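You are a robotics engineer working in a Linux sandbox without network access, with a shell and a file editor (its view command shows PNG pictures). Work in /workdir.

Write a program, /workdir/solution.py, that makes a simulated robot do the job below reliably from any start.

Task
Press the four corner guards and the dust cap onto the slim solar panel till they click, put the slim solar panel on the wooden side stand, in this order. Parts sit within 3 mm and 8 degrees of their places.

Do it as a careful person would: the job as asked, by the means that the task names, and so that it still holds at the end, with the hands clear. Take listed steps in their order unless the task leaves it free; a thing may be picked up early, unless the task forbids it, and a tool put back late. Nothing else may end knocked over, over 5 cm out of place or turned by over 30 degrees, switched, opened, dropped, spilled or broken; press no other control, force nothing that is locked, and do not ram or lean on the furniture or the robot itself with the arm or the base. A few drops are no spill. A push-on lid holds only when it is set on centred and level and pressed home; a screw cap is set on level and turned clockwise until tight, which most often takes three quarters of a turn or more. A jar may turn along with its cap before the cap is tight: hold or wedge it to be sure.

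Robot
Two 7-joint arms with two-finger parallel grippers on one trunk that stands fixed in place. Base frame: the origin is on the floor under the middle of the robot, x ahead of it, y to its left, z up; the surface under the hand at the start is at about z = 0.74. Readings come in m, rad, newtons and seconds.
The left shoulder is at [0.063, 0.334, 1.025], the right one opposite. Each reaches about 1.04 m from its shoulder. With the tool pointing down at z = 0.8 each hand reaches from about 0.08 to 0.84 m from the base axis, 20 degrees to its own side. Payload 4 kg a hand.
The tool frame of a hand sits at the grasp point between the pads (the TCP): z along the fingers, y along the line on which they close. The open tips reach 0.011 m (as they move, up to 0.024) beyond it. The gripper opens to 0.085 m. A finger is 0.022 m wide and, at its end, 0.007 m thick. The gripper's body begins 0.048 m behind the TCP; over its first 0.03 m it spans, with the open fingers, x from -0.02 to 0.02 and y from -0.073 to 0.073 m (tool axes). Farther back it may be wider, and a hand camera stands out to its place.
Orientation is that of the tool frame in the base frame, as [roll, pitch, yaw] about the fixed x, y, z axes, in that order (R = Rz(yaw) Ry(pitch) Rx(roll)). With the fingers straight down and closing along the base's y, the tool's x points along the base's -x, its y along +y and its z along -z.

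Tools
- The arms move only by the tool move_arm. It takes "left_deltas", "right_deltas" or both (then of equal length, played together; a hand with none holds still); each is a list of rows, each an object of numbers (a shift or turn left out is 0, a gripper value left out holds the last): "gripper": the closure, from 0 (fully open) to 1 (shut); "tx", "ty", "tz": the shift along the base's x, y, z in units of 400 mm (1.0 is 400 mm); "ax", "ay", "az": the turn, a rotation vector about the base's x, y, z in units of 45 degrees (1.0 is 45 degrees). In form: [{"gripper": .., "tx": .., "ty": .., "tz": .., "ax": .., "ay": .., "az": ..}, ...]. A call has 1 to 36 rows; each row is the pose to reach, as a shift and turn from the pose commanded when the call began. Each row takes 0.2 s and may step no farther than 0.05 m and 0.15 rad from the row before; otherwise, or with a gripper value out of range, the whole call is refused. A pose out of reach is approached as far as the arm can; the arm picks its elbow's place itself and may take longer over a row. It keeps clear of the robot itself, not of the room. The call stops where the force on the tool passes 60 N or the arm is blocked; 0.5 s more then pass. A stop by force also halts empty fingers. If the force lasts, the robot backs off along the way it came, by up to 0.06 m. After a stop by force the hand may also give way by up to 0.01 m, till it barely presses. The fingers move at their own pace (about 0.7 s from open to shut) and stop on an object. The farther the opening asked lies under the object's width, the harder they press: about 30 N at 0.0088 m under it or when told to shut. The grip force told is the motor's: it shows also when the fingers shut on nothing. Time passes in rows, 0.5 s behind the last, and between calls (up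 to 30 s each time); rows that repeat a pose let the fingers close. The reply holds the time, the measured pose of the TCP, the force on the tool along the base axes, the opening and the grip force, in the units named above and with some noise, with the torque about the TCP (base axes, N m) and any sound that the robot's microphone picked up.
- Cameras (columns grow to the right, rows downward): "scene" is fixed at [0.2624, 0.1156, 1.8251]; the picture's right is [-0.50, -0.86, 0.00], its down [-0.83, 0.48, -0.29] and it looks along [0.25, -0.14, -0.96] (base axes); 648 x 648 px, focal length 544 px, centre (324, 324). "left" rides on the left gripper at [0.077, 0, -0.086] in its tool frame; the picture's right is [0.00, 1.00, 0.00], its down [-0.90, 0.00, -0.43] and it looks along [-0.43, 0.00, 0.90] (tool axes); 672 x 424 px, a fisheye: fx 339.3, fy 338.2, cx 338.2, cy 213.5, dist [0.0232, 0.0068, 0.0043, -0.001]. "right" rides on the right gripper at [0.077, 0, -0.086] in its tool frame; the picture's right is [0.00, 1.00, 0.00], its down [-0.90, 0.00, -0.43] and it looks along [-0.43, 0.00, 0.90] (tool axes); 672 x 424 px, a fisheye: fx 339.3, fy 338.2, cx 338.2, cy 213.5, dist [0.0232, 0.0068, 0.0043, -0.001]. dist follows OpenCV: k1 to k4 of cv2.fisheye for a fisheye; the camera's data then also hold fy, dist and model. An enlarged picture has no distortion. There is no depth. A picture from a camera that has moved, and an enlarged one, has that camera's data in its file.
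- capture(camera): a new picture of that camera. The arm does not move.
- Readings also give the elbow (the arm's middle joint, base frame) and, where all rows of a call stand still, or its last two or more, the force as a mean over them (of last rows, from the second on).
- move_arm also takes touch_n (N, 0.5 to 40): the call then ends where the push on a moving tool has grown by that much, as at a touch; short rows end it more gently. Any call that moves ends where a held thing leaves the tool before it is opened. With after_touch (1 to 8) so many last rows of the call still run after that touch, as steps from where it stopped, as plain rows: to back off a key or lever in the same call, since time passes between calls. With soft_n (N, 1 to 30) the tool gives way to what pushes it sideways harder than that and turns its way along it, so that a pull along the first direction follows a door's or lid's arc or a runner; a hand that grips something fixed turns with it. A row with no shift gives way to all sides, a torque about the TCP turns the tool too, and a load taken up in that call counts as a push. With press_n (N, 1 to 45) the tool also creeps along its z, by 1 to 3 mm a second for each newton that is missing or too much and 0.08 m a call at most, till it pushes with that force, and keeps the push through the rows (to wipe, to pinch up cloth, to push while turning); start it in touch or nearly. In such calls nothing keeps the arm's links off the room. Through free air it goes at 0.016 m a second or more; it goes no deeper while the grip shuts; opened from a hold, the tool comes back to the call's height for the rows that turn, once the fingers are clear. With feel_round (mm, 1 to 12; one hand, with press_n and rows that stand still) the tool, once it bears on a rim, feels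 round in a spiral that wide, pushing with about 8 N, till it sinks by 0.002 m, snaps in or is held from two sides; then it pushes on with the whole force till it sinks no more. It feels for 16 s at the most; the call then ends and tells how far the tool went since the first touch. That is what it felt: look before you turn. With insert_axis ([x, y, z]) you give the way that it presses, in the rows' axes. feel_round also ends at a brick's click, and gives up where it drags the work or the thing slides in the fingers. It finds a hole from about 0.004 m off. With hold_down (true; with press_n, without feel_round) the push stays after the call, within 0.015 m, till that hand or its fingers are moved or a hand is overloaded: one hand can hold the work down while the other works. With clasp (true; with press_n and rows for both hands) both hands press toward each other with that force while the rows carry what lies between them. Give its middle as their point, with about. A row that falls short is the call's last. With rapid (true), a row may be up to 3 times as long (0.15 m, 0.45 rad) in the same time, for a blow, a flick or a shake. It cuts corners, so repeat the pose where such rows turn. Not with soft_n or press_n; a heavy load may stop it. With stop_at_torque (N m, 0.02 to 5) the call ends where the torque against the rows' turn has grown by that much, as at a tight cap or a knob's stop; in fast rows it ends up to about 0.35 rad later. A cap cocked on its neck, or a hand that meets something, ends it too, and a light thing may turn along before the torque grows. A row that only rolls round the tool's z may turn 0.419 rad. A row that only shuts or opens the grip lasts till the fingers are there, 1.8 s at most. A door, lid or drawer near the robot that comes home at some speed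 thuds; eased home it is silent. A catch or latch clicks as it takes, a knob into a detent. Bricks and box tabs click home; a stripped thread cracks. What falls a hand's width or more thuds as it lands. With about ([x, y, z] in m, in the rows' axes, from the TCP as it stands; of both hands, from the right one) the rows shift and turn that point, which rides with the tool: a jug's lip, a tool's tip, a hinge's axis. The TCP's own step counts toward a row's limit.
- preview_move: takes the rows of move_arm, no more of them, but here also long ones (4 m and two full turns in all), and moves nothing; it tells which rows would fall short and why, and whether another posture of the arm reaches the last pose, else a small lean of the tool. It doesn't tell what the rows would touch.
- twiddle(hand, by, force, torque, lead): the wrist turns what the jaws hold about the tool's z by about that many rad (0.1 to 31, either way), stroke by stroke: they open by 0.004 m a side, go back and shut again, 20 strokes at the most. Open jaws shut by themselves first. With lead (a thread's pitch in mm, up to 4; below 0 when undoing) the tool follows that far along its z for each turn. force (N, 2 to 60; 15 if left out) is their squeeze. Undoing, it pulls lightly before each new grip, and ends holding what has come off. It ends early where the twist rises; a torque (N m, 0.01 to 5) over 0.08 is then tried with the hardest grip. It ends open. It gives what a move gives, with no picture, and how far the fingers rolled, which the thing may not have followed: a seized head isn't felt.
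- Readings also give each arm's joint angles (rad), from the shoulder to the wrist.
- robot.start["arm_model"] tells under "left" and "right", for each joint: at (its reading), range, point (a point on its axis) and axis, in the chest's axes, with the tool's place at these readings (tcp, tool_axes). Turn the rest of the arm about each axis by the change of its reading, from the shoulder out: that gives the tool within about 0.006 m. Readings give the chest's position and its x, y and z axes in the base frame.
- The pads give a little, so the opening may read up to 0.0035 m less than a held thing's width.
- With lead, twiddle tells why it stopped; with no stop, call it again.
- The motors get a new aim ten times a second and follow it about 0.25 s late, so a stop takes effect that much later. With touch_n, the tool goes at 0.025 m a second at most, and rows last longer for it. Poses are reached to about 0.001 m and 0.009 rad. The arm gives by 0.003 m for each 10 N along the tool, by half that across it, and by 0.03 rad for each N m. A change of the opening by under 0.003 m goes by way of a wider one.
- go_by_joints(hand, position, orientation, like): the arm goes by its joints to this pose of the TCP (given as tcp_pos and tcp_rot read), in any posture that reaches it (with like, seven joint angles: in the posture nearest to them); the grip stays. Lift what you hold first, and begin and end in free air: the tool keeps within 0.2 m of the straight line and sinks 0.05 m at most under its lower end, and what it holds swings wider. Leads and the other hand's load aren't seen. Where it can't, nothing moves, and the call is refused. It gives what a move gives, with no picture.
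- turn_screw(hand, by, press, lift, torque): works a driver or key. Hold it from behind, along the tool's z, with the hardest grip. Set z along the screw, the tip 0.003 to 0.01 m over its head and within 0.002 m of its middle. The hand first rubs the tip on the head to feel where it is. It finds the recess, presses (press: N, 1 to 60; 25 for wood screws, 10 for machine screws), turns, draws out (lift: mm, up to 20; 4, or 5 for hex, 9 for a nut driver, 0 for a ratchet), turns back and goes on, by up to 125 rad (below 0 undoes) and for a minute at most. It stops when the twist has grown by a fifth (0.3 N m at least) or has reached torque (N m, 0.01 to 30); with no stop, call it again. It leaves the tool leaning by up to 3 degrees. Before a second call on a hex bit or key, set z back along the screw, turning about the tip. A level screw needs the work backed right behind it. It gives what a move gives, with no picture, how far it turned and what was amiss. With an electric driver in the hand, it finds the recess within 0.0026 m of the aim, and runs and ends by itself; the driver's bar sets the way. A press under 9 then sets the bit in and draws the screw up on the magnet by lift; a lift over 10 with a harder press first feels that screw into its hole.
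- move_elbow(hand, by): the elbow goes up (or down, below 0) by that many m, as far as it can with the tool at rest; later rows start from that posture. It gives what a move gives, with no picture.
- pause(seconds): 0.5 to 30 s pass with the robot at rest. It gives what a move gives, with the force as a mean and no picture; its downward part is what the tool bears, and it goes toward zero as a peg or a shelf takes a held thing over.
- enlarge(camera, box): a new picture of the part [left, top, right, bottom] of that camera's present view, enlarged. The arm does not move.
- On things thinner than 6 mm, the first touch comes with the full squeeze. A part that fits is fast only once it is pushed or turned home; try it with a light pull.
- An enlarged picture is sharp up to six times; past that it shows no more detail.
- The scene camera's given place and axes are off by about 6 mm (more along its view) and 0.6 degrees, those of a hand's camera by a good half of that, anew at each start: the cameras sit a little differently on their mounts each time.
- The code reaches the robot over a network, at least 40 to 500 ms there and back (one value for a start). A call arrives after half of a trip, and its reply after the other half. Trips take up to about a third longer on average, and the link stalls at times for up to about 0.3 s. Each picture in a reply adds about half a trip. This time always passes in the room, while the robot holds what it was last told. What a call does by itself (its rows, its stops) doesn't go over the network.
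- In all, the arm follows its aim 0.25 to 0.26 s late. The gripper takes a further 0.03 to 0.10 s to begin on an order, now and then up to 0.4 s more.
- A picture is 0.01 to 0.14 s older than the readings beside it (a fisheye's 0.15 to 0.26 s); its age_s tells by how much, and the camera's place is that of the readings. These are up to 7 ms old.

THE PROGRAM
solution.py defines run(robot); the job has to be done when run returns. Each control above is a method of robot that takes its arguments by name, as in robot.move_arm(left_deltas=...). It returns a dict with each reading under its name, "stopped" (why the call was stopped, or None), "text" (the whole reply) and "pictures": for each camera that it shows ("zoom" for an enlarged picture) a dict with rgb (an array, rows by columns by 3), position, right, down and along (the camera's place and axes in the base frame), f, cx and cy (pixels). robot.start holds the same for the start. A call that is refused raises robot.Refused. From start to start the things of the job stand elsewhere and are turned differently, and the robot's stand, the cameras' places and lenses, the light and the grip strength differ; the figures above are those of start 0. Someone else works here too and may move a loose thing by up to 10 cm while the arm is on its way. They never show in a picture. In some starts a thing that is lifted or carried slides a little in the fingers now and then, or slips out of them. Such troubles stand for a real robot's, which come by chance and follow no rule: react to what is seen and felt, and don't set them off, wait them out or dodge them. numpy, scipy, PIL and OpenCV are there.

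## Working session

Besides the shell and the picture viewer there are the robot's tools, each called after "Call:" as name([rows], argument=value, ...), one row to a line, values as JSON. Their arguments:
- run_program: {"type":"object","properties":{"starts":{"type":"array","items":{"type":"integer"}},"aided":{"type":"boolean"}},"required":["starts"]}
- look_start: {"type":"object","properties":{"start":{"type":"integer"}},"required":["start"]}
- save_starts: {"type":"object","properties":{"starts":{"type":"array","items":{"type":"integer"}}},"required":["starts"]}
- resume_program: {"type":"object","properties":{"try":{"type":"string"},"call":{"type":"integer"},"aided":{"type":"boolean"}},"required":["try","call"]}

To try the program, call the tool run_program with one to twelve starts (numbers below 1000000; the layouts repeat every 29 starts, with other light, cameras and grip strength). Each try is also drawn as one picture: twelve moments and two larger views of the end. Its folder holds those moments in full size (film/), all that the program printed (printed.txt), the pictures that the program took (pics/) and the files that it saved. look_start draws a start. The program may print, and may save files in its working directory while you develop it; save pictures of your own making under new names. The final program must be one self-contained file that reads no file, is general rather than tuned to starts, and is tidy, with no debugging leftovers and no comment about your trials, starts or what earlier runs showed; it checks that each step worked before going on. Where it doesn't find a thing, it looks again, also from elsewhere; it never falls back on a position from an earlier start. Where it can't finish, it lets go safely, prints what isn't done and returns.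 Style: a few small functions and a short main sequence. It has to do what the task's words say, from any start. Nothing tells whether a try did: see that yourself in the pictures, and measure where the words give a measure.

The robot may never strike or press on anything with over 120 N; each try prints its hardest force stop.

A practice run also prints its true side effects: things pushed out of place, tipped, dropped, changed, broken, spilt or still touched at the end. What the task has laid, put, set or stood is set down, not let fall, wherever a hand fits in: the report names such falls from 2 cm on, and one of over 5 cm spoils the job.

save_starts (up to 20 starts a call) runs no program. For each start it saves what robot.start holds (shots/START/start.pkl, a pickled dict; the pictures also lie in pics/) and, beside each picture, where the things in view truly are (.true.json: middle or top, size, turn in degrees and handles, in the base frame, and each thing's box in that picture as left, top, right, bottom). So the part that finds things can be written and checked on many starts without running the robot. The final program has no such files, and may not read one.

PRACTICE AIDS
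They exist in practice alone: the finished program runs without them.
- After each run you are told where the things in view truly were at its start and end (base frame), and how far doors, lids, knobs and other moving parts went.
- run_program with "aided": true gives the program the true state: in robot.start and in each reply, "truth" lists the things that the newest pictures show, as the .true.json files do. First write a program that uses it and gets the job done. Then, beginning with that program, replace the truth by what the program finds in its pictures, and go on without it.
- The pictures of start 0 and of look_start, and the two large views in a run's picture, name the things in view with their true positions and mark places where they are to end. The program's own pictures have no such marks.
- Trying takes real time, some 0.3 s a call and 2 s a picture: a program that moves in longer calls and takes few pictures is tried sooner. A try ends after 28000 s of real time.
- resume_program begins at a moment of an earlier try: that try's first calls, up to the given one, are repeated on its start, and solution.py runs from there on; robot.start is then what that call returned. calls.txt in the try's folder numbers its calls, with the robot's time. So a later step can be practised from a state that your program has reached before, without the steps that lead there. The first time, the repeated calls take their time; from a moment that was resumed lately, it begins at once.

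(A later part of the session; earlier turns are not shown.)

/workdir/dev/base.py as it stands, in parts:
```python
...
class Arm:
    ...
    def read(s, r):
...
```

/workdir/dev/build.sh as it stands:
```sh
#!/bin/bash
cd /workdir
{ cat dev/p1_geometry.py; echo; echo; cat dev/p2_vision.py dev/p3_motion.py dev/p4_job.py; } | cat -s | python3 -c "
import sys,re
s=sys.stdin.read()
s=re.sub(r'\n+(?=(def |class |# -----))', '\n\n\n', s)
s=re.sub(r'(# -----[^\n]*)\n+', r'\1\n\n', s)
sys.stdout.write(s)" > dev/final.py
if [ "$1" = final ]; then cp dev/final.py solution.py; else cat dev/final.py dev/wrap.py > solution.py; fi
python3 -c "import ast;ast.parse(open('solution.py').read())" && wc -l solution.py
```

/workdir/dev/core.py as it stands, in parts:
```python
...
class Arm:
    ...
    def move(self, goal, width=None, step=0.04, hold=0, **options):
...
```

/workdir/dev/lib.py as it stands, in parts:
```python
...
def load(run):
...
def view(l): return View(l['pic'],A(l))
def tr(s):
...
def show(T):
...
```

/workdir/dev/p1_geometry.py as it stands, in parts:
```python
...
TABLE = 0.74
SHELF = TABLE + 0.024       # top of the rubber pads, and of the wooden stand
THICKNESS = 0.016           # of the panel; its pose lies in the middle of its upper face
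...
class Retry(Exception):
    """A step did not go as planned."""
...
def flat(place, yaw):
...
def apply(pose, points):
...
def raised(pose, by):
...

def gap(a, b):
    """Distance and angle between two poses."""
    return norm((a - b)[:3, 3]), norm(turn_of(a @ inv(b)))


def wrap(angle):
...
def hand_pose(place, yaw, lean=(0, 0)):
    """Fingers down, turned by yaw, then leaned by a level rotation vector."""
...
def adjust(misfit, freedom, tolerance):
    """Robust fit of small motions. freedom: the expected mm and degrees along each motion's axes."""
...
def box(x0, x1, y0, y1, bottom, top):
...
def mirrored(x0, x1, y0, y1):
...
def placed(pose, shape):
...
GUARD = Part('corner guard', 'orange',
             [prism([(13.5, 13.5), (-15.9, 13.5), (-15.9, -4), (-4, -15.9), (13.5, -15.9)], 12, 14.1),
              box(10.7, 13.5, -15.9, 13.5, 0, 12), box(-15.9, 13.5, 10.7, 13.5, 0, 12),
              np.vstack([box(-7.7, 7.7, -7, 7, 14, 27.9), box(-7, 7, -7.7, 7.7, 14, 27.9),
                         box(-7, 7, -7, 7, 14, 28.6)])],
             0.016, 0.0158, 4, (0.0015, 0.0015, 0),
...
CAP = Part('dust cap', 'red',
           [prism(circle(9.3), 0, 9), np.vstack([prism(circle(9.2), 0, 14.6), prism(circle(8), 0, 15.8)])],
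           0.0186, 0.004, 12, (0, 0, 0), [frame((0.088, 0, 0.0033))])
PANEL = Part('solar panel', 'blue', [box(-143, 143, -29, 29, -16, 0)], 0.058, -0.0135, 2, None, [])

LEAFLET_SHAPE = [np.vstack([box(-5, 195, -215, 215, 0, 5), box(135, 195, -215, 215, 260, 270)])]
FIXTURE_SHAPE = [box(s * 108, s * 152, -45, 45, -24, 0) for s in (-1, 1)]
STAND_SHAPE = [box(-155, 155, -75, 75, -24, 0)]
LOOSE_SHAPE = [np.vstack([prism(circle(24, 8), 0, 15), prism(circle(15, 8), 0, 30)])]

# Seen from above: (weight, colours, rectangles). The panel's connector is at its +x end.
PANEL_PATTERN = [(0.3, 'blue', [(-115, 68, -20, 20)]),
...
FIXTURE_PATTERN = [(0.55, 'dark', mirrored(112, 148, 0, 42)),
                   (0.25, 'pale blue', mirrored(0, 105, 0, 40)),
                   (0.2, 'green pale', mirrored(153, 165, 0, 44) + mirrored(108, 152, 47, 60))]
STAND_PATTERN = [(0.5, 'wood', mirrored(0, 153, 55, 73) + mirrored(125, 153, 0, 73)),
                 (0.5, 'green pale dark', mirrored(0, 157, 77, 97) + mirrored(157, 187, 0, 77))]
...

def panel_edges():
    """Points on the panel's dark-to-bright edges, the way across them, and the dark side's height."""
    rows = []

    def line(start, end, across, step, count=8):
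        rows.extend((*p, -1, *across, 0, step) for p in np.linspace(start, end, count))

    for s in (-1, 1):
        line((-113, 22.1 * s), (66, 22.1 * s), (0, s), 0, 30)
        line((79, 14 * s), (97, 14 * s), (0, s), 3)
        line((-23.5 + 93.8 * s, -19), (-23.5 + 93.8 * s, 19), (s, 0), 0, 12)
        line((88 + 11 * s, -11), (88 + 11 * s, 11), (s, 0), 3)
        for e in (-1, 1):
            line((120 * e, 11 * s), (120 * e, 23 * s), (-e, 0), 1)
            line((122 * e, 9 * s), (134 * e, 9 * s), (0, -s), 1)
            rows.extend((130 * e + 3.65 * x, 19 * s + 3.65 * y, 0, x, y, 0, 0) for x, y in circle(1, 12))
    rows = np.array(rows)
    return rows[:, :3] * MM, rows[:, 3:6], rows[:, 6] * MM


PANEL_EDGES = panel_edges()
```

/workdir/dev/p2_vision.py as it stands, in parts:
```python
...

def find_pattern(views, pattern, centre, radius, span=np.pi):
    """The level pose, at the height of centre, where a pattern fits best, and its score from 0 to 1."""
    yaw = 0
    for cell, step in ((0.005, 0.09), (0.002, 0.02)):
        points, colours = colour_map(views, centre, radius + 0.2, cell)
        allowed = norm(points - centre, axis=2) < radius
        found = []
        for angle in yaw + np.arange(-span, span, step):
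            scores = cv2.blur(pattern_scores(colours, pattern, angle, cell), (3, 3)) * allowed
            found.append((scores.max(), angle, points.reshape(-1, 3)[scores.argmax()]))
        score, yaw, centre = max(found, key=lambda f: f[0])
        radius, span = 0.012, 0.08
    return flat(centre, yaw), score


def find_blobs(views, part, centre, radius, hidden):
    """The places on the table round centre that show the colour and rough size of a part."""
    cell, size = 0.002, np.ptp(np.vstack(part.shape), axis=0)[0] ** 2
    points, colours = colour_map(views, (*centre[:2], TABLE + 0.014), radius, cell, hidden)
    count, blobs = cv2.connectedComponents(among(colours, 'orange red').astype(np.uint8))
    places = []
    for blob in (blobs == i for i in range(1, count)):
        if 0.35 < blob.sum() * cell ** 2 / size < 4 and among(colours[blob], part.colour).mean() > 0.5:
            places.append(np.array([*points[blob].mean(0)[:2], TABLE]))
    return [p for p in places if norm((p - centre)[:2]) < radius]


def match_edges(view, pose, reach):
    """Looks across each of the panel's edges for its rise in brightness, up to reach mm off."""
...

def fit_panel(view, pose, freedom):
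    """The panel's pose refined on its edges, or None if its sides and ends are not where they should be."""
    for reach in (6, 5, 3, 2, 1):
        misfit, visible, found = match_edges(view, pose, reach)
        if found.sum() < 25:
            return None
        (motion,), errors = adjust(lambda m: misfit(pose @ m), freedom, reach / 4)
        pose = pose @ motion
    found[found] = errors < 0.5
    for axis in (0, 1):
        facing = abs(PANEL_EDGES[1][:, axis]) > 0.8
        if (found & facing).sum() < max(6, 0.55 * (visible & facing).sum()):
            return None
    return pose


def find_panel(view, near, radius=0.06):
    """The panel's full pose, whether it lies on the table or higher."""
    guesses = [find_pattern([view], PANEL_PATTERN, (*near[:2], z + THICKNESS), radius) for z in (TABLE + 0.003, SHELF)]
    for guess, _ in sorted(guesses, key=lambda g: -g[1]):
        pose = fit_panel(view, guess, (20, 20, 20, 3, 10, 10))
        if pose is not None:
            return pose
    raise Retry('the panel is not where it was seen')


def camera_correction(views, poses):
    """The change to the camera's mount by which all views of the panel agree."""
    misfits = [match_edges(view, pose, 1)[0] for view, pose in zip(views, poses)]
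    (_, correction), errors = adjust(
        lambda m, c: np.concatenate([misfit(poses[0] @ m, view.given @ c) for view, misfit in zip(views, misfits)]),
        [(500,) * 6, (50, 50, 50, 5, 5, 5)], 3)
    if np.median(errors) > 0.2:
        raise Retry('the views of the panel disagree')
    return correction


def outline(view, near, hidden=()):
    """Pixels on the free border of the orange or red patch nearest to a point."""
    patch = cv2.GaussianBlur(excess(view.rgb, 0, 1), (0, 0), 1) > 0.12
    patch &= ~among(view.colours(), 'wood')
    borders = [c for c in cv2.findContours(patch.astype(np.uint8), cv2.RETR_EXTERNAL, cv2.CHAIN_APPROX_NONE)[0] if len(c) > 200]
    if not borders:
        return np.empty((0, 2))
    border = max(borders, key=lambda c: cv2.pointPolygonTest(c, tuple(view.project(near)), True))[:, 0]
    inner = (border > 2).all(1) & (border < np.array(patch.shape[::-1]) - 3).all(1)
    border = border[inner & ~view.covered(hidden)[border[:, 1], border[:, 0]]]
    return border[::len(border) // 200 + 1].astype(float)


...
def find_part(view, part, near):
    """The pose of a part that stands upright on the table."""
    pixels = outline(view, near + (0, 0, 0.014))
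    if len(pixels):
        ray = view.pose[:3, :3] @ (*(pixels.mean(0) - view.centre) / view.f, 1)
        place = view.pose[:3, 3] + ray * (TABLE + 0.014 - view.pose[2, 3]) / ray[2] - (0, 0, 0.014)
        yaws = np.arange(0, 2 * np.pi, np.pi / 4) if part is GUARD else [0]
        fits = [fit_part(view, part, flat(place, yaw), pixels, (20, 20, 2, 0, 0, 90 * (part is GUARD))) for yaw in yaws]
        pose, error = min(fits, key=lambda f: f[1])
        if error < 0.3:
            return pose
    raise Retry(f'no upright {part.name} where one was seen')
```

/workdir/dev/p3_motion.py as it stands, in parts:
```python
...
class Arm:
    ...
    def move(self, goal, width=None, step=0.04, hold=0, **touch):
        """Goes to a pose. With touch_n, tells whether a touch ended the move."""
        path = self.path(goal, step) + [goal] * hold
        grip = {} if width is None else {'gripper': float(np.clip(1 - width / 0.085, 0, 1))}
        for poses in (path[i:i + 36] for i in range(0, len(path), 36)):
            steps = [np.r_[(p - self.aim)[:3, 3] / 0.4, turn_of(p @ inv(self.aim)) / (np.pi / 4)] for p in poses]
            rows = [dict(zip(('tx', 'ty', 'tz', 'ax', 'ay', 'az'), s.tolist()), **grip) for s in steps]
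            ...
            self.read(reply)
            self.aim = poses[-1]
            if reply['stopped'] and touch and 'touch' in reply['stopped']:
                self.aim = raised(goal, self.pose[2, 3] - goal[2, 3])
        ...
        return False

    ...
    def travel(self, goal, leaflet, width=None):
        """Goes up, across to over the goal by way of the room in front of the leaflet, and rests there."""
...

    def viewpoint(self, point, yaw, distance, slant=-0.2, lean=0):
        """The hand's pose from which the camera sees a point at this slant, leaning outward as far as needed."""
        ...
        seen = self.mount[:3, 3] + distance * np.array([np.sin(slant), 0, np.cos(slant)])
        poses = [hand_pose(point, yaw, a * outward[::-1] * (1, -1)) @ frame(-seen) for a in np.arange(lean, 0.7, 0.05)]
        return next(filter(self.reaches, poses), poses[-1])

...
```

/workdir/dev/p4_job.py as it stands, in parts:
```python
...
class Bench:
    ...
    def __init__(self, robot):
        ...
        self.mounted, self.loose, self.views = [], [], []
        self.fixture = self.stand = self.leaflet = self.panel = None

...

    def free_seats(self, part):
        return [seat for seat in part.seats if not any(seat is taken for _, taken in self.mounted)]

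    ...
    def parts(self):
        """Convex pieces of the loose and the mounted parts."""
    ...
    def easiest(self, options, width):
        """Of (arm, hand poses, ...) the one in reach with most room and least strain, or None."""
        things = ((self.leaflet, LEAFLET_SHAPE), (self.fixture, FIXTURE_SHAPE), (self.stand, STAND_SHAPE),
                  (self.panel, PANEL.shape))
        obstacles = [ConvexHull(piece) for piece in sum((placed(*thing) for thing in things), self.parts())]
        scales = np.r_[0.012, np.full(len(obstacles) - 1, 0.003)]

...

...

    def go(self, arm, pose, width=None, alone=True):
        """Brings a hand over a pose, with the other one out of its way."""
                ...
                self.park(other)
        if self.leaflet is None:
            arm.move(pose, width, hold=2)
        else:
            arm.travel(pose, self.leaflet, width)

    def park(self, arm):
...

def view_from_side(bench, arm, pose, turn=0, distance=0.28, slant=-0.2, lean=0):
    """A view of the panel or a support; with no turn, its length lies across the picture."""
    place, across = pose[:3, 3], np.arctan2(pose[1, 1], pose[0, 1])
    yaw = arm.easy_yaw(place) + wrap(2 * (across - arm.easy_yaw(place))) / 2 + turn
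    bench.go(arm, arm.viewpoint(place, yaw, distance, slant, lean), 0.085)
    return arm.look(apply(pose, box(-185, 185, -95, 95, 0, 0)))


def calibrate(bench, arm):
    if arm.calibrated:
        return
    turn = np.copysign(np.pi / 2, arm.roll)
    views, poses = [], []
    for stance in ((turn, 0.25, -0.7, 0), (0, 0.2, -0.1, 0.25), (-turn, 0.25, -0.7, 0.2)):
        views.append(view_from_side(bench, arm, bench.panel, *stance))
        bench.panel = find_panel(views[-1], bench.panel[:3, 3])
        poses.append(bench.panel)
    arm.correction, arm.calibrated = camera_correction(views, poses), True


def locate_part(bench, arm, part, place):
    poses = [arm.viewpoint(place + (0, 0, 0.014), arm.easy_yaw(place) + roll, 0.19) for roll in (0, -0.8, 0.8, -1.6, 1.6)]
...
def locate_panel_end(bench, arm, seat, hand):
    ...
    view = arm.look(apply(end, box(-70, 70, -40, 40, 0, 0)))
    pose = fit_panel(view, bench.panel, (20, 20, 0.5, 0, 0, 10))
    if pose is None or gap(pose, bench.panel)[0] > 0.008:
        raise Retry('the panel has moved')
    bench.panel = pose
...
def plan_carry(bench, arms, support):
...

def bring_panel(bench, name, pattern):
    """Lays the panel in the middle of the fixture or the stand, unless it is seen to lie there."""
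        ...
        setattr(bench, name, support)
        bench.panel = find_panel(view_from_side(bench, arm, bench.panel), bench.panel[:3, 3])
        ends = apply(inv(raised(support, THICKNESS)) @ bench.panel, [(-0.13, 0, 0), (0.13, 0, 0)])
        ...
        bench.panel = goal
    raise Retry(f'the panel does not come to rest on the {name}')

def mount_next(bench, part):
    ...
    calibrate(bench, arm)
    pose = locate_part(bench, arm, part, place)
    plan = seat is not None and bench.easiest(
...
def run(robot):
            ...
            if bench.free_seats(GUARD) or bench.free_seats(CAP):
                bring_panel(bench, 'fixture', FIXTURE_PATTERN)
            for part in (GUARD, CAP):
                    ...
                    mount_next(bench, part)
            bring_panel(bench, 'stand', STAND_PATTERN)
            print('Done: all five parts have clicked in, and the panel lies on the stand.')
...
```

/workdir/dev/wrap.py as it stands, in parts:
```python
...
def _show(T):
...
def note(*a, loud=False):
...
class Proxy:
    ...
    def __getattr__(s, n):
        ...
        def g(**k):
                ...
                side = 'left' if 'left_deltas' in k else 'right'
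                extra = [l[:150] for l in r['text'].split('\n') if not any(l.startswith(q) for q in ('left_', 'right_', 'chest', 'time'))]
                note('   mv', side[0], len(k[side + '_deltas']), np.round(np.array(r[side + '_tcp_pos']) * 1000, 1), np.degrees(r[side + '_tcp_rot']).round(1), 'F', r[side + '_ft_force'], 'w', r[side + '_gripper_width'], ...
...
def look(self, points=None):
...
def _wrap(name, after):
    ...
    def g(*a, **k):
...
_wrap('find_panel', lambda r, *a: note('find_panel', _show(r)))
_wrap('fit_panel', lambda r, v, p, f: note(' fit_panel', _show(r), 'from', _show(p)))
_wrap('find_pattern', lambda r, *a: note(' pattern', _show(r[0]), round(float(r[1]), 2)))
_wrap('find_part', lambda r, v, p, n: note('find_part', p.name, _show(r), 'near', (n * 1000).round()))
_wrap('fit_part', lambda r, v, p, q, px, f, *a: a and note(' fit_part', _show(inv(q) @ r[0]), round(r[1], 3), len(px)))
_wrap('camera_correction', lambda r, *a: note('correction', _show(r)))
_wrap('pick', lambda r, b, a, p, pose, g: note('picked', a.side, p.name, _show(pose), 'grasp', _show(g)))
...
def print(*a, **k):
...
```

View /workdir/v/m.png

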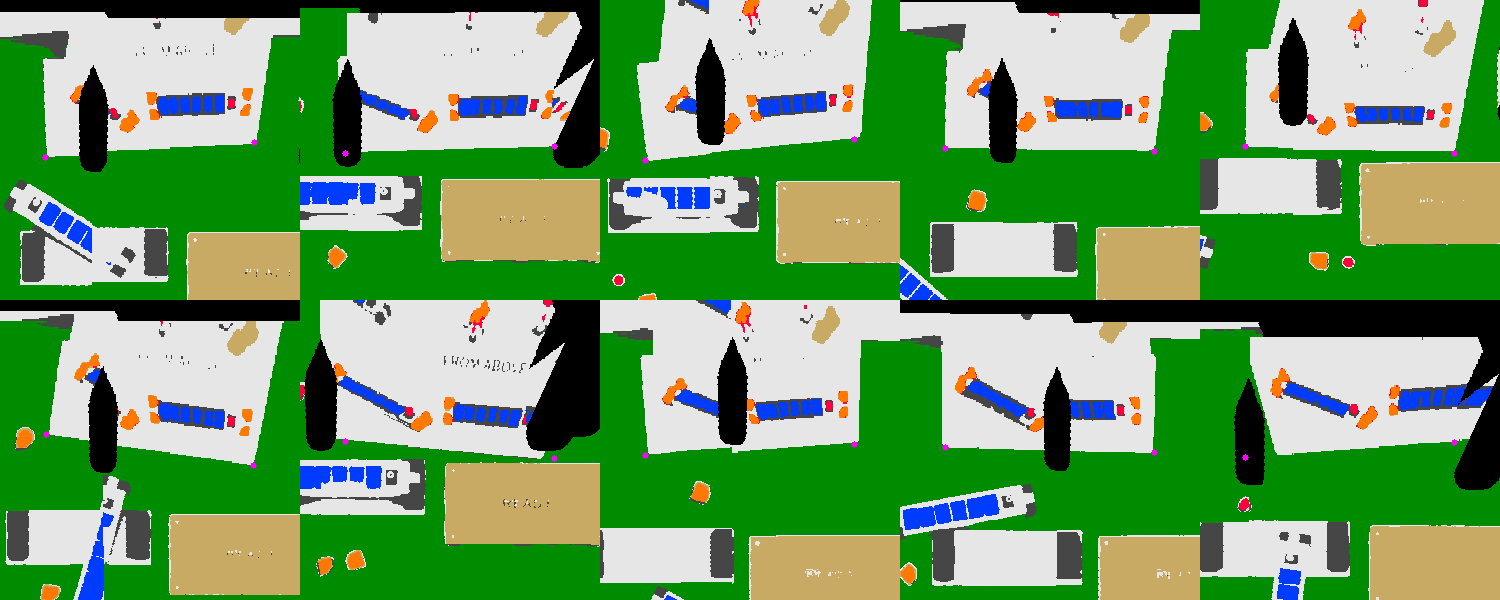

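```bash
cd /workdir && python3 - <<'E'
p=open('dev/p1_geometry.py').read()
p=p.replace('''LEAFLET_SHAPE = [np.vstack([box(-5, 195, -215, 215, 0, 5), box(135, 195, -215, 215, 260, 270)])]
FIXTURE_SHAPE = [box(s * 108, s * 152, -45, 45, -24, 0) for s in (-1, 1)]
STAND_SHAPE = [box(-155, 155, -75, 75, -24, 0)]
''','')
a=p.index('# Seen from above'); b=p.index('def panel_edges')
p=p[:a]+'''# A pattern is a thing seen from above: (weight, colours, rectangles). The panel's connector is at its +x end.
PANEL_PATTERN = [(0.3, 'blue', [(-115, 68, -20, 20)]),
                 (0.3, 'dark orange', mirrored(121, 139, 10, 28)),
                 (0.1, 'dark red', [(78, 98, -13, 13)]),
                 (0.3, 'pale', [(102, 116, -26, 26), (-114, 114, 24, 28), (-114, 114, -28, -24)])]
Furniture = namedtuple('Furniture', 'name least_score shape pattern')
FIXTURE = Furniture('fixture', 0.6, [box(s * 108, s * 152, -45, 45, -24, 0) for s in (-1, 1)],
                    [(0.35, 'dark', mirrored(112, 148, 34, 43)),
                     (0.2, 'dark orange', mirrored(122, 148, 10, 34)),
                     (0.25, 'pale blue', mirrored(0, 105, 0, 40)),
                     (0.2, 'green pale', mirrored(153, 165, 0, 44) + mirrored(108, 152, 47, 60))])
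STAND = Furniture('stand', 0.8, [box(-155, 155, -75, 75, -24, 0)],
                  [(0.5, 'wood', mirrored(0, 153, 55, 73) + mirrored(125, 153, 40, 73)),
                   (0.5, 'green pale dark', mirrored(0, 157, 77, 97) + mirrored(157, 187, 0, 77))])
LEAFLET = Furniture('leaflet', 0.7, [np.vstack([box(-5, 195, -215, 215, 0, 5), box(135, 195, -215, 215, 260, 270)])],
                    [(0.45, 'pale', [(4, 18, -205, 205)]),
                     (0.35, 'green', [(-16, -4, -205, 205)]),
                     (0.2, 'green', [(-5, 15, 222, 240), (-5, 15, -240, -222)])])


'''+p[b:]
open('dev/p1_geometry.py','w').write(p)

p=open('dev/p2_vision.py').read()
p=p.replace('''def find_blobs(''','''def find_furniture(views, thing, centre, radius, span=np.pi / 2):
    pose, score = find_pattern(views, thing.pattern, centre, radius, span)
    if score < thing.least_score:
        raise Retry(f'the {thing.name} is not in sight')
    return pose


def find_blobs(''')
p=p.replace("(20, 20, 2, 0, 0, 90 * (part is GUARD))","(20, 20, 0, 0, 0, 90 * (part is GUARD))")
p=p.replace('''    """The change to the camera's mount by which all views of the panel agree."""''','''    """The change to the camera's mount by which all views of the panel agree, and the panel's pose then."""''')
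p=p.replace("(_, correction), errors = adjust(","(motion, correction), errors = adjust(").replace("    return correction\n","    return correction, poses[0] @ motion\n")
open('dev/p2_vision.py','w').write(p)

p=open('dev/p4_job.py').read()
a=p.index('        self.fixture = self.stand'); b=p.index('    def free_seats')
p=p[:a]+'''        self.poses, self.panel = {}, None

    def survey(self, attempt):
        """Finds everything from high above, from other places at each attempt."""
        self.views, aside = [], (0, -0.05, 0.03)[attempt % 3]
        for x, y, z, yaw in ((0.5, 0.22, 1.15, 0), (0.52, 0.3, 1.12, -np.pi / 2)):
            for arm in sorted(self.arms, key=lambda a: a.aim[2, 3]):
                self.go(arm, hand_pose((x + aside, y * arm.sign, z), yaw * arm.sign), 0.085, alone=False)
            self.views += [arm.look() for arm in self.arms]
        for thing in (STAND, FIXTURE):
            self.poses[thing.name] = find_furniture(self.views, thing, (0.55, 0, SHELF), 0.55)
        x, y = self.poses['fixture'][:2, 3]
        self.poses['leaflet'] = find_furniture(self.views, LEAFLET, (x + 0.25, y, TABLE), 0.35, 0.6)
        self.panel, score = max((find_pattern(self.views, PANEL_PATTERN, (x, y, z + THICKNESS), 0.5)
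                                 for z in (TABLE, SHELF)), key=lambda found: found[1])
        if score < 0.6:
            raise Retry('the panel is not in sight')
        hidden = placed(self.poses['leaflet'], LEAFLET.shape)
        self.loose = [(part, place) for part in (GUARD, CAP) for place in find_blobs(self.views, part, (x, y), 0.55, hidden)
                      if all(norm(place[:2] - (self.panel @ seat)[:2, 3]) > 0.035 for _, seat in self.mounted)]

'''+p[b:]
p=p.replace('''        things = ((self.leaflet, LEAFLET_SHAPE), (self.fixture, FIXTURE_SHAPE), (self.stand, STAND_SHAPE),
                  (self.panel, PANEL.shape))
        obstacles = [ConvexHull(piece) for piece in sum((placed(*thing) for thing in things), self.parts())]
''','''        pieces = [piece for thing in (LEAFLET, FIXTURE, STAND) for piece in placed(self.poses[thing.name], thing.shape)]
        obstacles = [ConvexHull(piece) for piece in pieces + placed(self.panel, PANEL.shape) + self.parts()]
''')
p=p.replace('''        if self.leaflet is None:
            arm.move(pose, width, hold=2)
        else:
            arm.travel(pose, self.leaflet, width)
''','''        if 'leaflet' in self.poses:
            arm.travel(pose, self.poses['leaflet'], width)
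        else:
            arm.move(pose, width, hold=2)
''')
p=p.replace("    arm.correction, arm.calibrated = camera_correction(views, poses), True\n","    arm.correction, bench.panel = camera_correction(views, poses)\n    arm.calibrated = True\n")
p=p.replace("    return arm.look(apply(pose, box(-185, 185, -95, 95, 0, 0)))","    return arm.look(apply(pose, box(-200, 200, -110, 110, 0, 0)))")
p=p.replace("    pose = fit_panel(view, bench.panel, (20, 20, 0.5, 0, 0, 10))","    level = flat((*bench.panel[:2, 3], SHELF + THICKNESS), np.arctan2(bench.panel[1, 0], bench.panel[0, 0]))\n    pose = fit_panel(view, level, (20, 20, 1, 0, 0, 10))")
a=p.index('def bring_panel'); b=p.index('        bench.panel = find_panel(view_from_side(bench, arm, bench.panel)')
p=p[:a]+'''def bring_panel(bench, thing):
    """Lays the panel in the middle of the fixture or the stand, unless it is seen to lie there."""
    support = bench.poses[thing.name]
    arm = plan_carry(bench, bench.arms, support)[0]
    calibrate(bench, arm)
    for _ in range(4):
        support = find_furniture([view_from_side(bench, arm, support)], thing, support[:3, 3], 0.11)
        bench.poses[thing.name] = support
'''+p[b:]
p=p.replace("come to rest on the {name}","come to rest on the {thing.name}")
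p=p.replace("bring_panel(bench, 'fixture', FIXTURE_PATTERN)","bring_panel(bench, FIXTURE)").replace("bring_panel(bench, 'stand', STAND_PATTERN)","bring_panel(bench, STAND)")
open('dev/p4_job.py','w').write(p)
p=open('dev/wrap.py').read()
p=p.replace("for q in ('left_', 'right_', 'chest', 'time'))]","for q in ('left_', 'right_', 'chest', 'time')) and 'joints allow' not in l]")
p=p.replace("note('correction', _show(r))","note('correction', _show(r[0]), _show(r[1]))")
open('dev/wrap.py','w').write(p)
E
dev/build.sh; cat > dev/t6.py <<'E'
exec(open('dev/lib.py').read())
for s in (0,3,9,12,16,17,20,22,25,28):
    L=load(f'008_start{s}'); V=[view(l) for l in L]; T=tr(s); g=lambda n:[t for t in T if t['name']==n]; t0=time.time()
    st,s1=find_pattern(V,STAND.pattern,(0.55,0,SHELF),0.55,np.pi/2); fx,s2=find_pattern(V,FIXTURE.pattern,(0.55,0,SHELF),0.55,np.pi/2)
    lf,s4=find_pattern(V,LEAFLET.pattern,(fx[0,3]+0.25,fx[1,3],TABLE),0.35,0.6)
    pn,s3=max((find_pattern(V,PANEL_PATTERN,(*fx[:2,3],z+THICKNESS),0.5) for z in (TABLE,SHELF)),key=lambda f:f[1])
    S=np.array(g('wooden side stand')[0]['top']); P=g('slim solar panel')[0]; e=lambda v:(v*1000).round().astype(int)
    o=[]
    for part in (GUARD,CAP):
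        b=find_blobs(V,part,fx[:2,3],0.55,placed(lf,LEAFLET.shape)); c=np.array([t['centre'][:2] for t in g(part.name)])
        o.append([int(1000*norm(c-p[:2],axis=1).min()) for p in b])
    print(s,'st',round(s1,2),e(st[:2,3]-S[:2]),'fx',round(s2,2),e(fx[:2,3]-S[:2]-(0.04,0.345)),'pn',round(s3,2),e(pn[:3,3]-P['centre']),'lf',round(s4,2),[e(apply(lf,(0.0965,0,0))[:2]-t['centre'][:2]) for t in g('leaflet')],o,round(time.time()-t0,1))
E
sed -i 's/    return \[p for p in places if norm((p - centre)\[:2\]) < radius\]/    return [p for p in places if norm(p[:2] - centre) < radius]/; s/colour_map(views, (\*centre\[:2\], TABLE + 0.014)/colour_map(views, (*centre, TABLE + 0.014)/' dev/p2_vision.py; dev/build.sh; python3 dev/t6.py
```

```text
924 solution.py
924 solution.py
0 st 0.98 [2 4] fx 0.94 [ 0 -3] pn 0.79 [ 2 -2 -1] lf 0.69 [array([ 3, 11])] [[7, 2, 0, 3], [7]] 4.3
3 st 0.99 [-3 -3] fx 0.95 [-5 -1] pn 0.87 [-2  1  3] lf 0.74 [] [[0, 3, 0, 6], [10]] 4.4
9 st 0.99 [-1  4] fx 0.96 [ 2 -2] pn 0.84 [4 3 3] lf 0.81 [array([3, 8])] [[7, 1, 3, 3], [5]] 4.2
12 st 0.98 [2 0] fx 0.96 [-3 -3] pn 0.84 [-1 -2  3] lf 0.69 [] [[4, 4, 3, 7], [3]] 4.1
16 st 0.99 [ 0 -1] fx 0.98 [-3 -1] pn 0.89 [-2  2  3] lf 0.8 [array([  0, -12])] [[3, 3, 2, 1], [2]] 4.3
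17 st 0.97 [-1 -3] fx 0.97 [-8  4] pn 0.81 [-4 -1 -1] lf 0.69 [array([ -3, -10])] [[3, 3, 9, 9], [5]] 4.2
20 st 0.99 [ 4 -3] fx 0.92 [-3 -3] pn 0.83 [ 0 -1  3] lf 0.79 [] [[3, 3, 10, 8], [9]] 4.1
22 st 0.97 [ 2 -1] fx 0.92 [ 4 -6] pn 0.86 [4 0 3] lf 0.77 [array([1, 2])] [[5, 6, 5, 4], [5]] 4.1
25 st 0.99 [ 0 -1] fx 0.96 [ 0 -1] pn 0.87 [-1  0  0] lf 0.71 [] [[1, 2, 1, 1], [1]] 4.1
28 st 0.99 [0 1] fx 0.95 [-1  2] pn 0.84 [ 3 -2  0] lf 0.81 [] [[8, 1, 3, 3], [11, 6]] 4.2
```

```bash
cd /workdir && sed -i 's/colour_map(views, centre, radius + 0.2, cell)/colour_map(views, centre, radius + 0.25, cell)/' dev/p2_vision.py; dev/build.sh; python3 dev/t6.py | sed 's/.*lf/lf/'
```

```text
924 solution.py
lf 0.89 [array([3, 3])] [[7, 2, 0, 3], [7]] 4.7
lf 0.92 [] [[0, 3, 0, 6], [10]] 4.5
lf 1.0 [array([3, 2])] [[7, 1, 3, 3], [5]] 4.4
lf 0.89 [] [[4, 4, 3, 7], [3]] 4.5
lf 1.0 [array([2, 0])] [[3, 3, 2, 1], [2]] 4.4
lf 0.89 [array([-3, -4])] [[3, 3, 9, 9], [5]] 4.5
lf 0.89 [] [[3, 3, 10, 8], [9]] 4.7
lf 0.97 [array([ 1, -6])] [[5, 6, 5, 4], [5]] 5.0
lf 0.9 [] [[1, 2, 1, 1], [1]] 4.8
lf 1.0 [] [[8, 1, 3, 3], [11, 6]] 4.5
```

Call:
run_program(starts=[2,0])

```text
start 2: the program ran to its end; ended at 64 s after 30 calls; force stops 0; side effects: pg panel is still touched; picture: runs/010_start2/film.png
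truly, at the start (base frame, m): corner guard middle [0.668, 0.135, 0.754], turned -163.0 degrees; corner guard middle [0.375, -0.002, 0.754], turned 137.0 degrees; corner guard middle [0.428, 0.112, 0.754], turned -40.0 degrees; corner guard middle [0.406, 0.213, 0.754], turned 152.0 degrees; dust cap middle [0.347, 0.073, 0.748], turned -33.0 degrees; slim solar panel middle [0.558, 0.098, 0.777], turned -90.0 degrees; wooden side stand top [0.518, -0.247, 0.764], turned -90.0 degrees
truly, at the end (base frame, m): corner guard middle [0.668, 0.135, 0.754], turned -163.0 degrees; corner guard middle [0.375, -0.002, 0.754], turned 137.0 degrees; corner guard middle [0.428, 0.112, 0.754], turned -40.0 degrees; corner guard middle [0.406, 0.213, 0.754], turned 152.0 degrees; dust cap middle [0.347, 0.073, 0.748], turned -33.0 degrees; slim solar panel middle [0.558, 0.098, 0.778], turned -89.0 degrees; wooden side stand top [0.518, -0.247, 0.764], turned -90.0 degrees; leaflet middle [0.837, -0.016, 0.873], turned -80.0 degrees
61s #27 pic8 Looking again: the right arm stopped short: stopped in row 6 (right hand): the force on the tool changed by as much as was asked; the commanded pose now lies on the row's line, as far along as the tool got.
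ring handling of the above exception, another exception occurred:

Traceback (most recent call last):
  File "solution.py", line 920, in run
    try: _run(Proxy(robot))
         ~~~~^^^^^^^^^^^^^^
  File "solution.py", line 851, in run
    let_go(bench, arm)
    ~~~~~~^^^^^^^^^^^^
  File "solution.py", line 765, in let_go
    arm.shift((0, 0, -0.06), step=0.003, touch_n=5)
    ~~~~~~~~~^^^^^^^^^^^^^^^^^^^^^^^^^^^^^^^^^^^^^^
  File "solution.py", line 507, in shift
    return self.move(frame(by) @ self.aim, **options)
           ~~~~~~~~~^^^^^^^^^^^^^^^^^^^^^^^^^^^^^^^^^
  File "solution.py", line 503, in move
    raise Retry(f'the {self.side} arm stopped short: {reply["stopped"]}')
<run_path>.Retry: the right arm stopped short: stopped in row 3 (right hand): the force on the tool changed by as much as was asked; the commanded pose now lies on the row's line, as far along as the tool got

start 0: the program ran to its end; ended at 705 s after 242 calls; force stops 0; side effects: none; picture: runs/010_start0/film.png
truly, at the start (base frame, m): corner guard middle [0.451, 0.119, 0.754], turned 29.0 degrees; corner guard middle [0.811, 0.245, 0.754], turned -11.0 degrees; corner guard middle [0.435, 0.209, 0.754], turned 117.0 degrees; corner guard middle [0.377, -0.033, 0.754], turned 56.0 degrees; dust cap middle [0.442, -0.124, 0.748], turned 173.0 degrees; slim solar panel middle [0.609, 0.047, 0.757], turned 58.0 degrees; wooden side stand top [0.518, -0.347, 0.764], turned -90.0 degrees; black plug middle [0.654, 0.544, 0.746], turned -90.0 degrees; leaflet middle [0.866, -0.111, 0.873], turned -88.0 degrees
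truly, at the end (base frame, m): corner guard middle [0.451, 0.119, 0.754], turned 29.0 degrees; corner guard middle [0.811, 0.245, 0.754], turned -11.0 degrees; corner guard middle [0.435, 0.209, 0.754], turned 117.0 degrees; corner guard middle [0.377, -0.033, 0.754], turned 56.0 degrees; dust cap middle [0.442, -0.124, 0.748], turned 173.0 degrees; slim solar panel middle [0.609, 0.047, 0.757], turned 58.0 degrees; wooden side stand top [0.518, -0.347, 0.764], turned -90.0 degrees; spring plunger middle [0.418, -0.597, 0.773], turned -90.0 degrees; spring plunger middle [0.468, -0.597, 0.773], turned -90.0 degrees; spring plunger middle [0.518, -0.597, 0.773], turned -90.0 degrees; spring plunger middle [0.568, -0.597, 0.773], turned -90.0 degrees; plunger holder middle [0.518, -0.597, 0.748], turned -90.0 degrees; spring plunger middle [0.618, -0.597, 0.773], turned -90.0 degrees; black plug middle [0.654, 0.544, 0.746], turned -90.0 degrees; union nut middle [0.403, -0.746, 0.747], turned 90.0 degrees
26s #11 pic4 Looking again: the panel is not where it was seen.
75s #28 pic9 Looking again: the panel is not where it was seen.
124s #45 pic14 Looking again: the panel is not where it was seen.
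172s #61 pic19 Looking again: the panel is not where it was seen.
220s #77 pic24 Looking again: the panel is not where it was seen.
267s #93 pic29 Looking again: the panel is not where it was seen.
314s #109 pic34 Looking again: the panel is not where it was seen.
361s #125 pic39 Looking again: the panel is not where it was seen.
409s #141 pic44 Looking again: the panel is not where it was seen.
456s #157 pic49 Looking again: the panel is not where it was seen.
504s #173 pic54 Looking again: the panel is not where it was seen.
551s #189 pic59 Looking again: the panel is not where it was seen.
599s #205 pic64 Looking again: the panel is not where it was seen.
648s #221 pic69 Looking again: the panel is not where it was seen.
696s #237 pic74 Looking again: the panel is not where it was seen.
702s #241 pic74 Not done: 4 corner guards and 1 dust caps are still to be pressed on, and the panel is not on the stand.
```

```bash
cd /workdir && cut -c1-170 runs/010_start2/trace.txt | sed -n '18,70p' | grep -v 'mv l'; echo; grep -v ' mv ' runs/010_start0/trace.txt | cut -c1-170 | sed -n '5,16p'; python3 dev/logm.py runs/010_start0/log.pkl v/m.png 2 500 4 9
```

```text
30s #11  pattern [554. 102. 759.][  0.    0.  -88.9] 0.73
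30s #11  pattern [554.  97. 780.][  0.    0.  -88.9] 0.71
30s #11  fit_panel [554.4  99.7 778.3][ -0.    0.4 -89.8] from [554. 102. 759.][  0.    0.  -88.9]
30s #11 find_panel [554.4  99.7 778.3][ -0.    0.4 -89.8]
35s #12    mv r 14 [476.8  81.6 876.9] [-170.4  -10.8   -0.6] F [0.3, 0.1, -0.1] w 0.0854 0.0 q [0.7, 0.7, -0.1, 1.5, 0.1, 0.7, -0.9]  
35s #13   look 5 f 278
35s #13  pattern [558.4  91.7 759. ][  0.    0.  -89.5] 0.77
35s #13  pattern [556.4  96.7 780. ][  0.   0. -90.] 0.85
35s #13  fit_panel [557.6  96.8 776. ][  0.   -0.7 -89.9] from [556.4  96.7 780. ][  0.   0. -90.]
35s #13 find_panel [557.6  96.8 776. ][  0.   -0.7 -89.9]
40s #14    mv r 14 [541.  166.5 890.3] [171.2  -7.5  90.7] F [0.2, -0.4, 0.0] w 0.0854 0.1 q [0.6, 0.9, -0.5, 1.0, 0.5, 1.1, 0.5]  
40s #15   look 6 f 442
40s #15  pattern [563.6  99.8 759. ][  0.    0.  -89.5] 0.59
40s #15  pattern [560.6 101.8 780. ][  0.    0.  -89.5] 0.59
40s #15  fit_panel [561.9  97.7 777.2][  1.    0.1 -89.9] from [560.6 101.8 780. ][  0.    0.  -89.5]
40s #15 find_panel [561.9  97.7 777.2][  1.    0.1 -89.9]
40s #15 correction [-1.3  3.  -8.5][ 0.2 -0.5 -0.3] [557.5  98.3 785.4][  0.2   0.2 -89.8]
45s #16    mv r 14 [539.5  97.6 951.7] [180.   -0.1  -0.9] F [-0.3, 0.5, -1.0] w 0.0854 0.0 q [0.7, 0.9, -0.2, 0.8, 0.1, 1.5, -0.8]  
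45s #17   look 7 f 376
45s #17  pattern [557.  99. 764.][  0.    0.  -88.9] 0.89
47s #18    mv r 3 [536.1  97.6 973.7] [-180.    -0.1    0.1] F [0.1, 0.4, 0.1] w 0.0854 0.1 q   
47s #19   look 8 f 376
47s #19  pattern [553.5  90.3 759. ][  0.    0.  -88.9] 0.76
47s #19  pattern [557.5  98.3 780. ][  0.    0.  -89.5] 0.9
47s #19  fit_panel [558.3  99.5 785.4][ -0.9  -0.3 -89.7] from [557.5  98.3 780. ][  0.    0.  -89.5]
47s #19 find_panel [558.3  99.5 785.4][ -0.9  -0.3 -89.7]
52s #20    mv r 14 [559.3 100.  833.5] [-178.9    0.3   90.1] F [0.5, 0.7, -0.2] w 0.0765 0.1 q [0.6, 1.1, -0.5, 0.8, 0.4, 1.3, 0.7]  
53s #21    mv r 2 [558.6  99.9 810.6] [-178.9    0.4   90.1] F [0.4, -0.7, -0.4] w 0.0765 0.1 q   
54s #22    mv r 5 [557.8  99.4 790.2] [-178.9    0.4   90.1] F [-0.6, 0.0, -0.3] w 0.0765 0.0 q   
56s #23    mv r 2 [558.3  99.4 790.7] [-179.     0.3   90.4] F [-0.2, -1.1, 1.0] w 0.0577 39.3 q   
57s #24    mv r 1 [558.   99.7 801.4] [-179.     0.3   90.4] F [-0.2, 0.0, -4.1] w 0.0577 39.9 q   
57s #24 picked right solar panel [558.3  99.5 785.4][ -0.9  -0.3 -89.7] grasp [-0.   0.   5.5][180.   0. 180.]
58s #25    mv r 3 [556.7  98.9 801.4] [-179.9   -0.2   91.3] F [-0.3, -0.5, -1.9] w 0.0577 39.6 q   
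59s #26    mv r 1 [556.8  98.8 799.2] [-179.9   -0.2   91.3] F [-0.2, 0.1, -2.7] w 0.0577 39.7 q   
61s #27    mv r 7 [557.1  98.7 791.2] [-179.7    0.2   91.2] F [-0.6, 0.0, -2.6] w 0.0577 39.6 q [0.6, 1.1, -0.4, 0.9, 0.4, 1.2, 0.7] stopped in row 6 (right hand): the f
*** 61s #27 pic8 Looking again: the right arm stopped short: stopped in row 6 (right hand): the force on the tool changed by as much as was asked; the commanded pose now 
64s #30    mv r 20 [557.3  98.7 791.3] [-179.7    0.2   91.2] F [-0.9, -0.1, -1.7] w 0.0577 39.9 q [0.6, 1.1, -0.4, 0.9, 0.4, 1.2, 0.7] stopped in row 3 (right hand): the

15s #8  pattern [ 520. -343.  764.][  0.   0. -90.] 0.98
15s #8  pattern [558.  -5. 764.][  0.    0.  -88.9] 0.94
15s #8  pattern [ 773. -113.  740.][0.  0.  2.9] 0.88
15s #8  pattern [611.  45. 756.][ 0.   0.  60.1] 0.79
15s #8  pattern [565.   3. 780.][  0.    0.  -92.3] 0.65
15s #8 survey [('cor', [385.0, -35.0]), ('cor', [434.0, 207.0]), ('cor', [451.0, 118.0]), ('cor', [808.0, 246.0]), ('dus', [450.0, -126.0])]
26s #11   look 4 f 431
26s #11  pattern [569.  12. 759.][  0.    0.  -98.6] 0.57
26s #11  pattern [568.  13. 780.][  0.    0.  -98.6] 0.48
26s #11  fit_panel None from [569.  12. 759.][  0.    0.  -98.6]
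26s #11  fit_panel None from [568.  13. 780.][  0.    0.  -98.6]
*** 26s #11 pic4 Looking again: the panel is not where it was seen.
```

View /workdir/v/m.png

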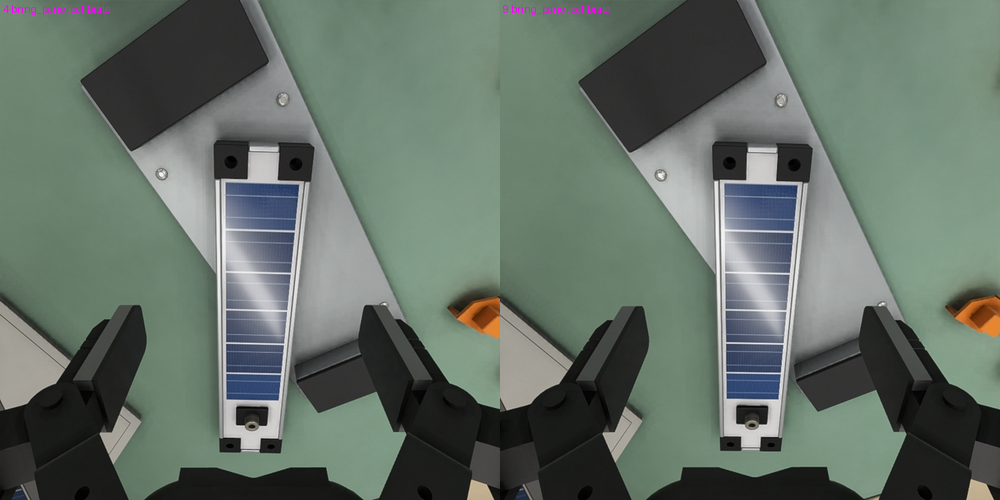

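```bash
cd /workdir && python3 - <<'E'
p=open('dev/p1_geometry.py').read()
a=p.index('PANEL_PATTERN = '); b=p.index('Furniture = ')
p=p[:a]+'''PANEL_PATTERN = [(0.25, 'blue', [(-115, 68, -20, 20)]),
                 (0.25, 'dark orange', mirrored(121, 139, 10, 28)),
                 (0.15, 'dark red', [(78, 98, -13, 13)]),
                 (0.15, 'pale orange', mirrored(121, 137, 0, 7)),
                 (0.2, 'pale', [(102, 116, -26, 26), (-114, 114, 24, 28), (-114, 114, -28, -24)])]
'''+p[b:]
p=p.replace('''def gap(a, b):''','''def heading(pose):
    return np.arctan2(pose[1, 0], pose[0, 0])


def gap(a, b):''')
open('dev/p1_geometry.py','w').write(p)

p=open('dev/p2_vision.py').read()
p=p.replace('''def find_pattern(views, pattern, centre, radius, span=np.pi):''','''def find_pattern(views, pattern, centre, radius, span=np.pi, yaw=0):''').replace("    yaw = 0\n    for cell","    for cell")
a=p.index('def fit_panel'); b=p.index('def outline(')
p=p[:a]+'''def fit_panel(view, pose, freedom):
    """The panel's pose refined on its edges, and the share of its sides or ends that is where it should be."""
    for reach in (6, 5, 3, 2, 1):
        misfit, visible, found = match_edges(view, pose, reach)
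        if found.sum() < 25:
            return pose, 0
        (motion,), errors = adjust(lambda m: misfit(pose @ m), freedom, reach / 4)
        pose = pose @ motion
    found[found] = errors < 0.5
    return pose, min((found & facing).sum() / max((visible & facing).sum(), 10) for facing in abs(PANEL_EDGES[1].T[:2]) > 0.8)


def resting(pose):
    """The panel's pose with its lower end on the table or the shelf, and level unless it clearly is not."""
    if abs(pose[2, 0]) < 0.03 and abs(pose[2, 1]) < 0.06:
        pose = flat(pose[:3, 3], heading(pose))
    low = pose[2, 3] - THICKNESS - 0.14 * abs(pose[2, 0])
    return raised(pose, min((TABLE + 0.002 - low, SHELF - low), key=abs))


def find_panel(view, near):
    """The panel's pose as this view shows it, whichever way round it lies, on the table or higher."""
    guesses = [find_pattern([view], PANEL_PATTERN, (*near[:2, 3], z + THICKNESS), 0.03, 0.2, heading(near) + flip)[0]
               for z, flip in product((TABLE + 0.002, SHELF), (0, np.pi))]
    pose, share = max((fit_panel(view, guess, (20, 20, 20, 3, 10, 10)) for guess in [near, *guesses]), key=lambda f: f[1])
    if share < 0.65:
        raise Retry('the panel is not where it was seen')
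    return pose


def camera_correction(views, poses):
    """The change to the camera's mount by which all views agree on the resting panel, and the panel's pose."""
    misfits, panel = [match_edges(view, pose, 1)[0] for view, pose in zip(views, poses)], resting(poses[0])
    (motion, correction), errors = adjust(
        lambda m, c: np.concatenate([misfit(panel @ m, view.given @ c) for view, misfit in zip(views, misfits)]),
        [(500, 500, 0, 0, 0, 500), (50, 50, 50, 5, 5, 5)], 3)
    if np.median(errors) > 0.25:
        raise Retry('the views of the panel disagree')
    return correction, panel @ motion


'''+p[b:]
open('dev/p2_vision.py','w').write(p)

p=open('dev/p3_motion.py').read()
p=p.replace("if reply['stopped'] and touch and 'touch' in reply['stopped']:","if reply['stopped'] and touch:")
open('dev/p3_motion.py','w').write(p)

p=open('dev/p4_job.py').read()
a=p.index('def calibrate'); b=p.index('def locate_part')
p=p[:a]+'''def calibrate(bench, arm):
    """Finds how the camera sits on its mount, from three views of the panel on the fixture."""
    views, poses, turn = [], [], np.copysign(np.pi / 2, arm.roll)
    for stance in ((turn, 0.25, -0.6), (0, 0.22, -0.2), (-turn, 0.25, -0.6)):
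        views.append(view_from_side(bench, arm, bench.panel, *stance))
        poses.append(find_panel(views[-1], bench.panel))
    arm.correction, bench.panel = camera_correction(views, poses)
    arm.calibrated = True


'''+p[b:]
p=p.replace("def view_from_side(bench, arm, pose, turn=0, distance=0.28, slant=-0.2, lean=0):","def view_from_side(bench, arm, pose, turn=0, distance=0.28, slant=-0.2):").replace("arm.viewpoint(place, yaw, distance, slant, lean)","arm.viewpoint(place, yaw, distance, slant)")
p=p.replace("    place, across = pose[:3, 3], np.arctan2(pose[1, 1], pose[0, 1])\n","    place, across = pose[:3, 3], heading(pose) + np.pi / 2\n")
a=p.index('    level = flat('); b=p.index("        raise Retry('the panel has moved')")
p=p[:a]+'''    pose, share = fit_panel(view, resting(bench.panel), (20, 20, 1, 0, 0, 10))
    if share < 0.65 or gap(pose, bench.panel)[0] > 0.008:
'''+p[b:]
p=p.replace("    calibrate(bench, arm)\n    for _ in range(4)","    for _ in range(4)").replace("    calibrate(bench, arm)\n    pose = locate_part","    pose = locate_part")
p=p.replace("bench.panel = find_panel(view_from_side(bench, arm, bench.panel), bench.panel[:3, 3])","bench.panel = resting(find_panel(view_from_side(bench, arm, bench.panel), bench.panel))")
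p=p.replace('''                bring_panel(bench, FIXTURE)
''','''                bring_panel(bench, FIXTURE)
            for arm in sorted(bench.arms, key=lambda a: a.aim[2, 3]):
                if not arm.calibrated:
                    calibrate(bench, arm)
''')
open('dev/p4_job.py','w').write(p)
p=open('dev/p3_motion.py').read()
p=p.replace("def viewpoint(self, point, yaw, distance, slant=-0.2, lean=0):","def viewpoint(self, point, yaw, distance, slant=-0.2):").replace("np.arange(lean, 0.7, 0.05)","np.arange(0, 0.7, 0.05)")
open('dev/p3_motion.py','w').write(p)
p=open('dev/wrap.py').read()
p=p.replace("note(' fit_panel', _show(r), 'from', _show(p))","note(' fit_panel', _show(r[0]), round(r[1], 2))")
p=p.replace("_wrap('find_pattern', lambda r, *a: note(","_wrap('find_pattern', lambda r, *a: len(a) < 6 and note(")
open('dev/wrap.py','w').write(p)
E
dev/build.sh; cat > dev/t7.py <<'E'
exec(open('dev/lib.py').read())
_f=fit_panel
def fit_panel(*a):
    r=_f(*a); S.append((round(r[1],2),int(np.degrees(heading(r[0]))))); return r
for run,idx in (('009_start2',(2,3,4)),('010_start2',(4,5,6)),('009_start2',(7,8,9))):
    L=load(run); V=[view(L[i]) for i in idx]; P=[]
    for v in V: S=[]; P.append(find_panel(v,flat((.565,.104,.756),np.radians(-87)))); print('  ',S)
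    _a=adjust
    def adjust(*a):
        r=_a(*a); print('   err',np.median(r[1]).round(3)); return r
    c,p=camera_correction(V,P); adjust=_a; print(run,show(c),show(p))
L=load('010_start0'); S=[]; print(show(find_panel(view(L[4]),flat((.611,.045,.756),np.radians(60)))),S)
E
python3 dev/t7.py | sed 's/np.float64//g'; python3 dev/t6.py | sed 's/.*pn/pn/; s/lf.*//'
```

```text
929 solution.py
   [((0.24), -89), ((0.51), -90), ((0.16), 90), ((0.87), -89), ((0.5), 90)]
   [((0.19), -86), ((0.56), -89), ((0.23), 88), ((0.92), -89), ((0.58), 90)]
   [((0.09), -88), ((0.39), -89), ((0.32), 89), ((0.89), -89), ((0.55), 90)]
   err 0.141
009_start2 [-1.6  0.7 -3.4][ 0.1 -0.5  0.1] [558.1  98.6 780. ][  0.    0.  -90.1]
   [((0.15), -85), ((0.86), -89), ((0.46), 90), ((0.86), -89), ((0.67), 90)]
   [((0.17), -85), ((0.59), -89), ((0.16), 87), ((0.89), -89), ((0.55), 90)]
   [((0.18), -89), ((0.72), -89), ((0.24), 86), ((0.82), -89), ((0.46), 89)]
   err 0.166
010_start2 [-1.2  0.9 -3.4][ 0.2 -0.5  0.2] [558.   98.6 780. ][  0.    0.  -90.2]
   [((0.1), -85), ((0.51), -90), ((0.29), 89), ((0.86), -89), ((0.5), 90)]
   [((0.39), -86), ((0.17), -84), ((0.15), 84), ((0.9), -89), ((0.58), 90)]
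   [((0.27), -89), ((0.17), -94), ((0.11), 84), ((0.84), -89), ((0.08), 100)]
   err 0.169
009_start2 [-2.7 -0.4  4.9][ 0.3 -0.2  0.3] [558.   97.8 780. ][  0.    0.  -90.1]
[612.1  51.  758.4][-0.1  0.4 58.3] [((0.87), 58), ((0.87), 58), ((0.3), -121), ((0.87), 58), ((0.17), -121)]
pn 0.8 [ 2 -2 -1] 
pn 0.85 [-3  1  3] 
pn 0.83 [4 1 3] 
pn 0.85 [ 0 -2  3] 
pn 0.88 [-2  1  3] 
pn 0.82 [-4 -1 -1] 
pn 0.83 [ 2 -3  3] 
pn 0.86 [4 0 3] 
pn 0.88 [-1  0  0] 
pn 0.84 [ 3 -2  0] 
```

```bash
cd /workdir && sed -i 's/if np.median(errors) > 0.25:/if np.median(errors) > 0.35:/; s/    if share < 0.65:/    if share < 0.7:/' dev/p2_vision.py; dev/build.sh
```

```text
929 solution.py
```

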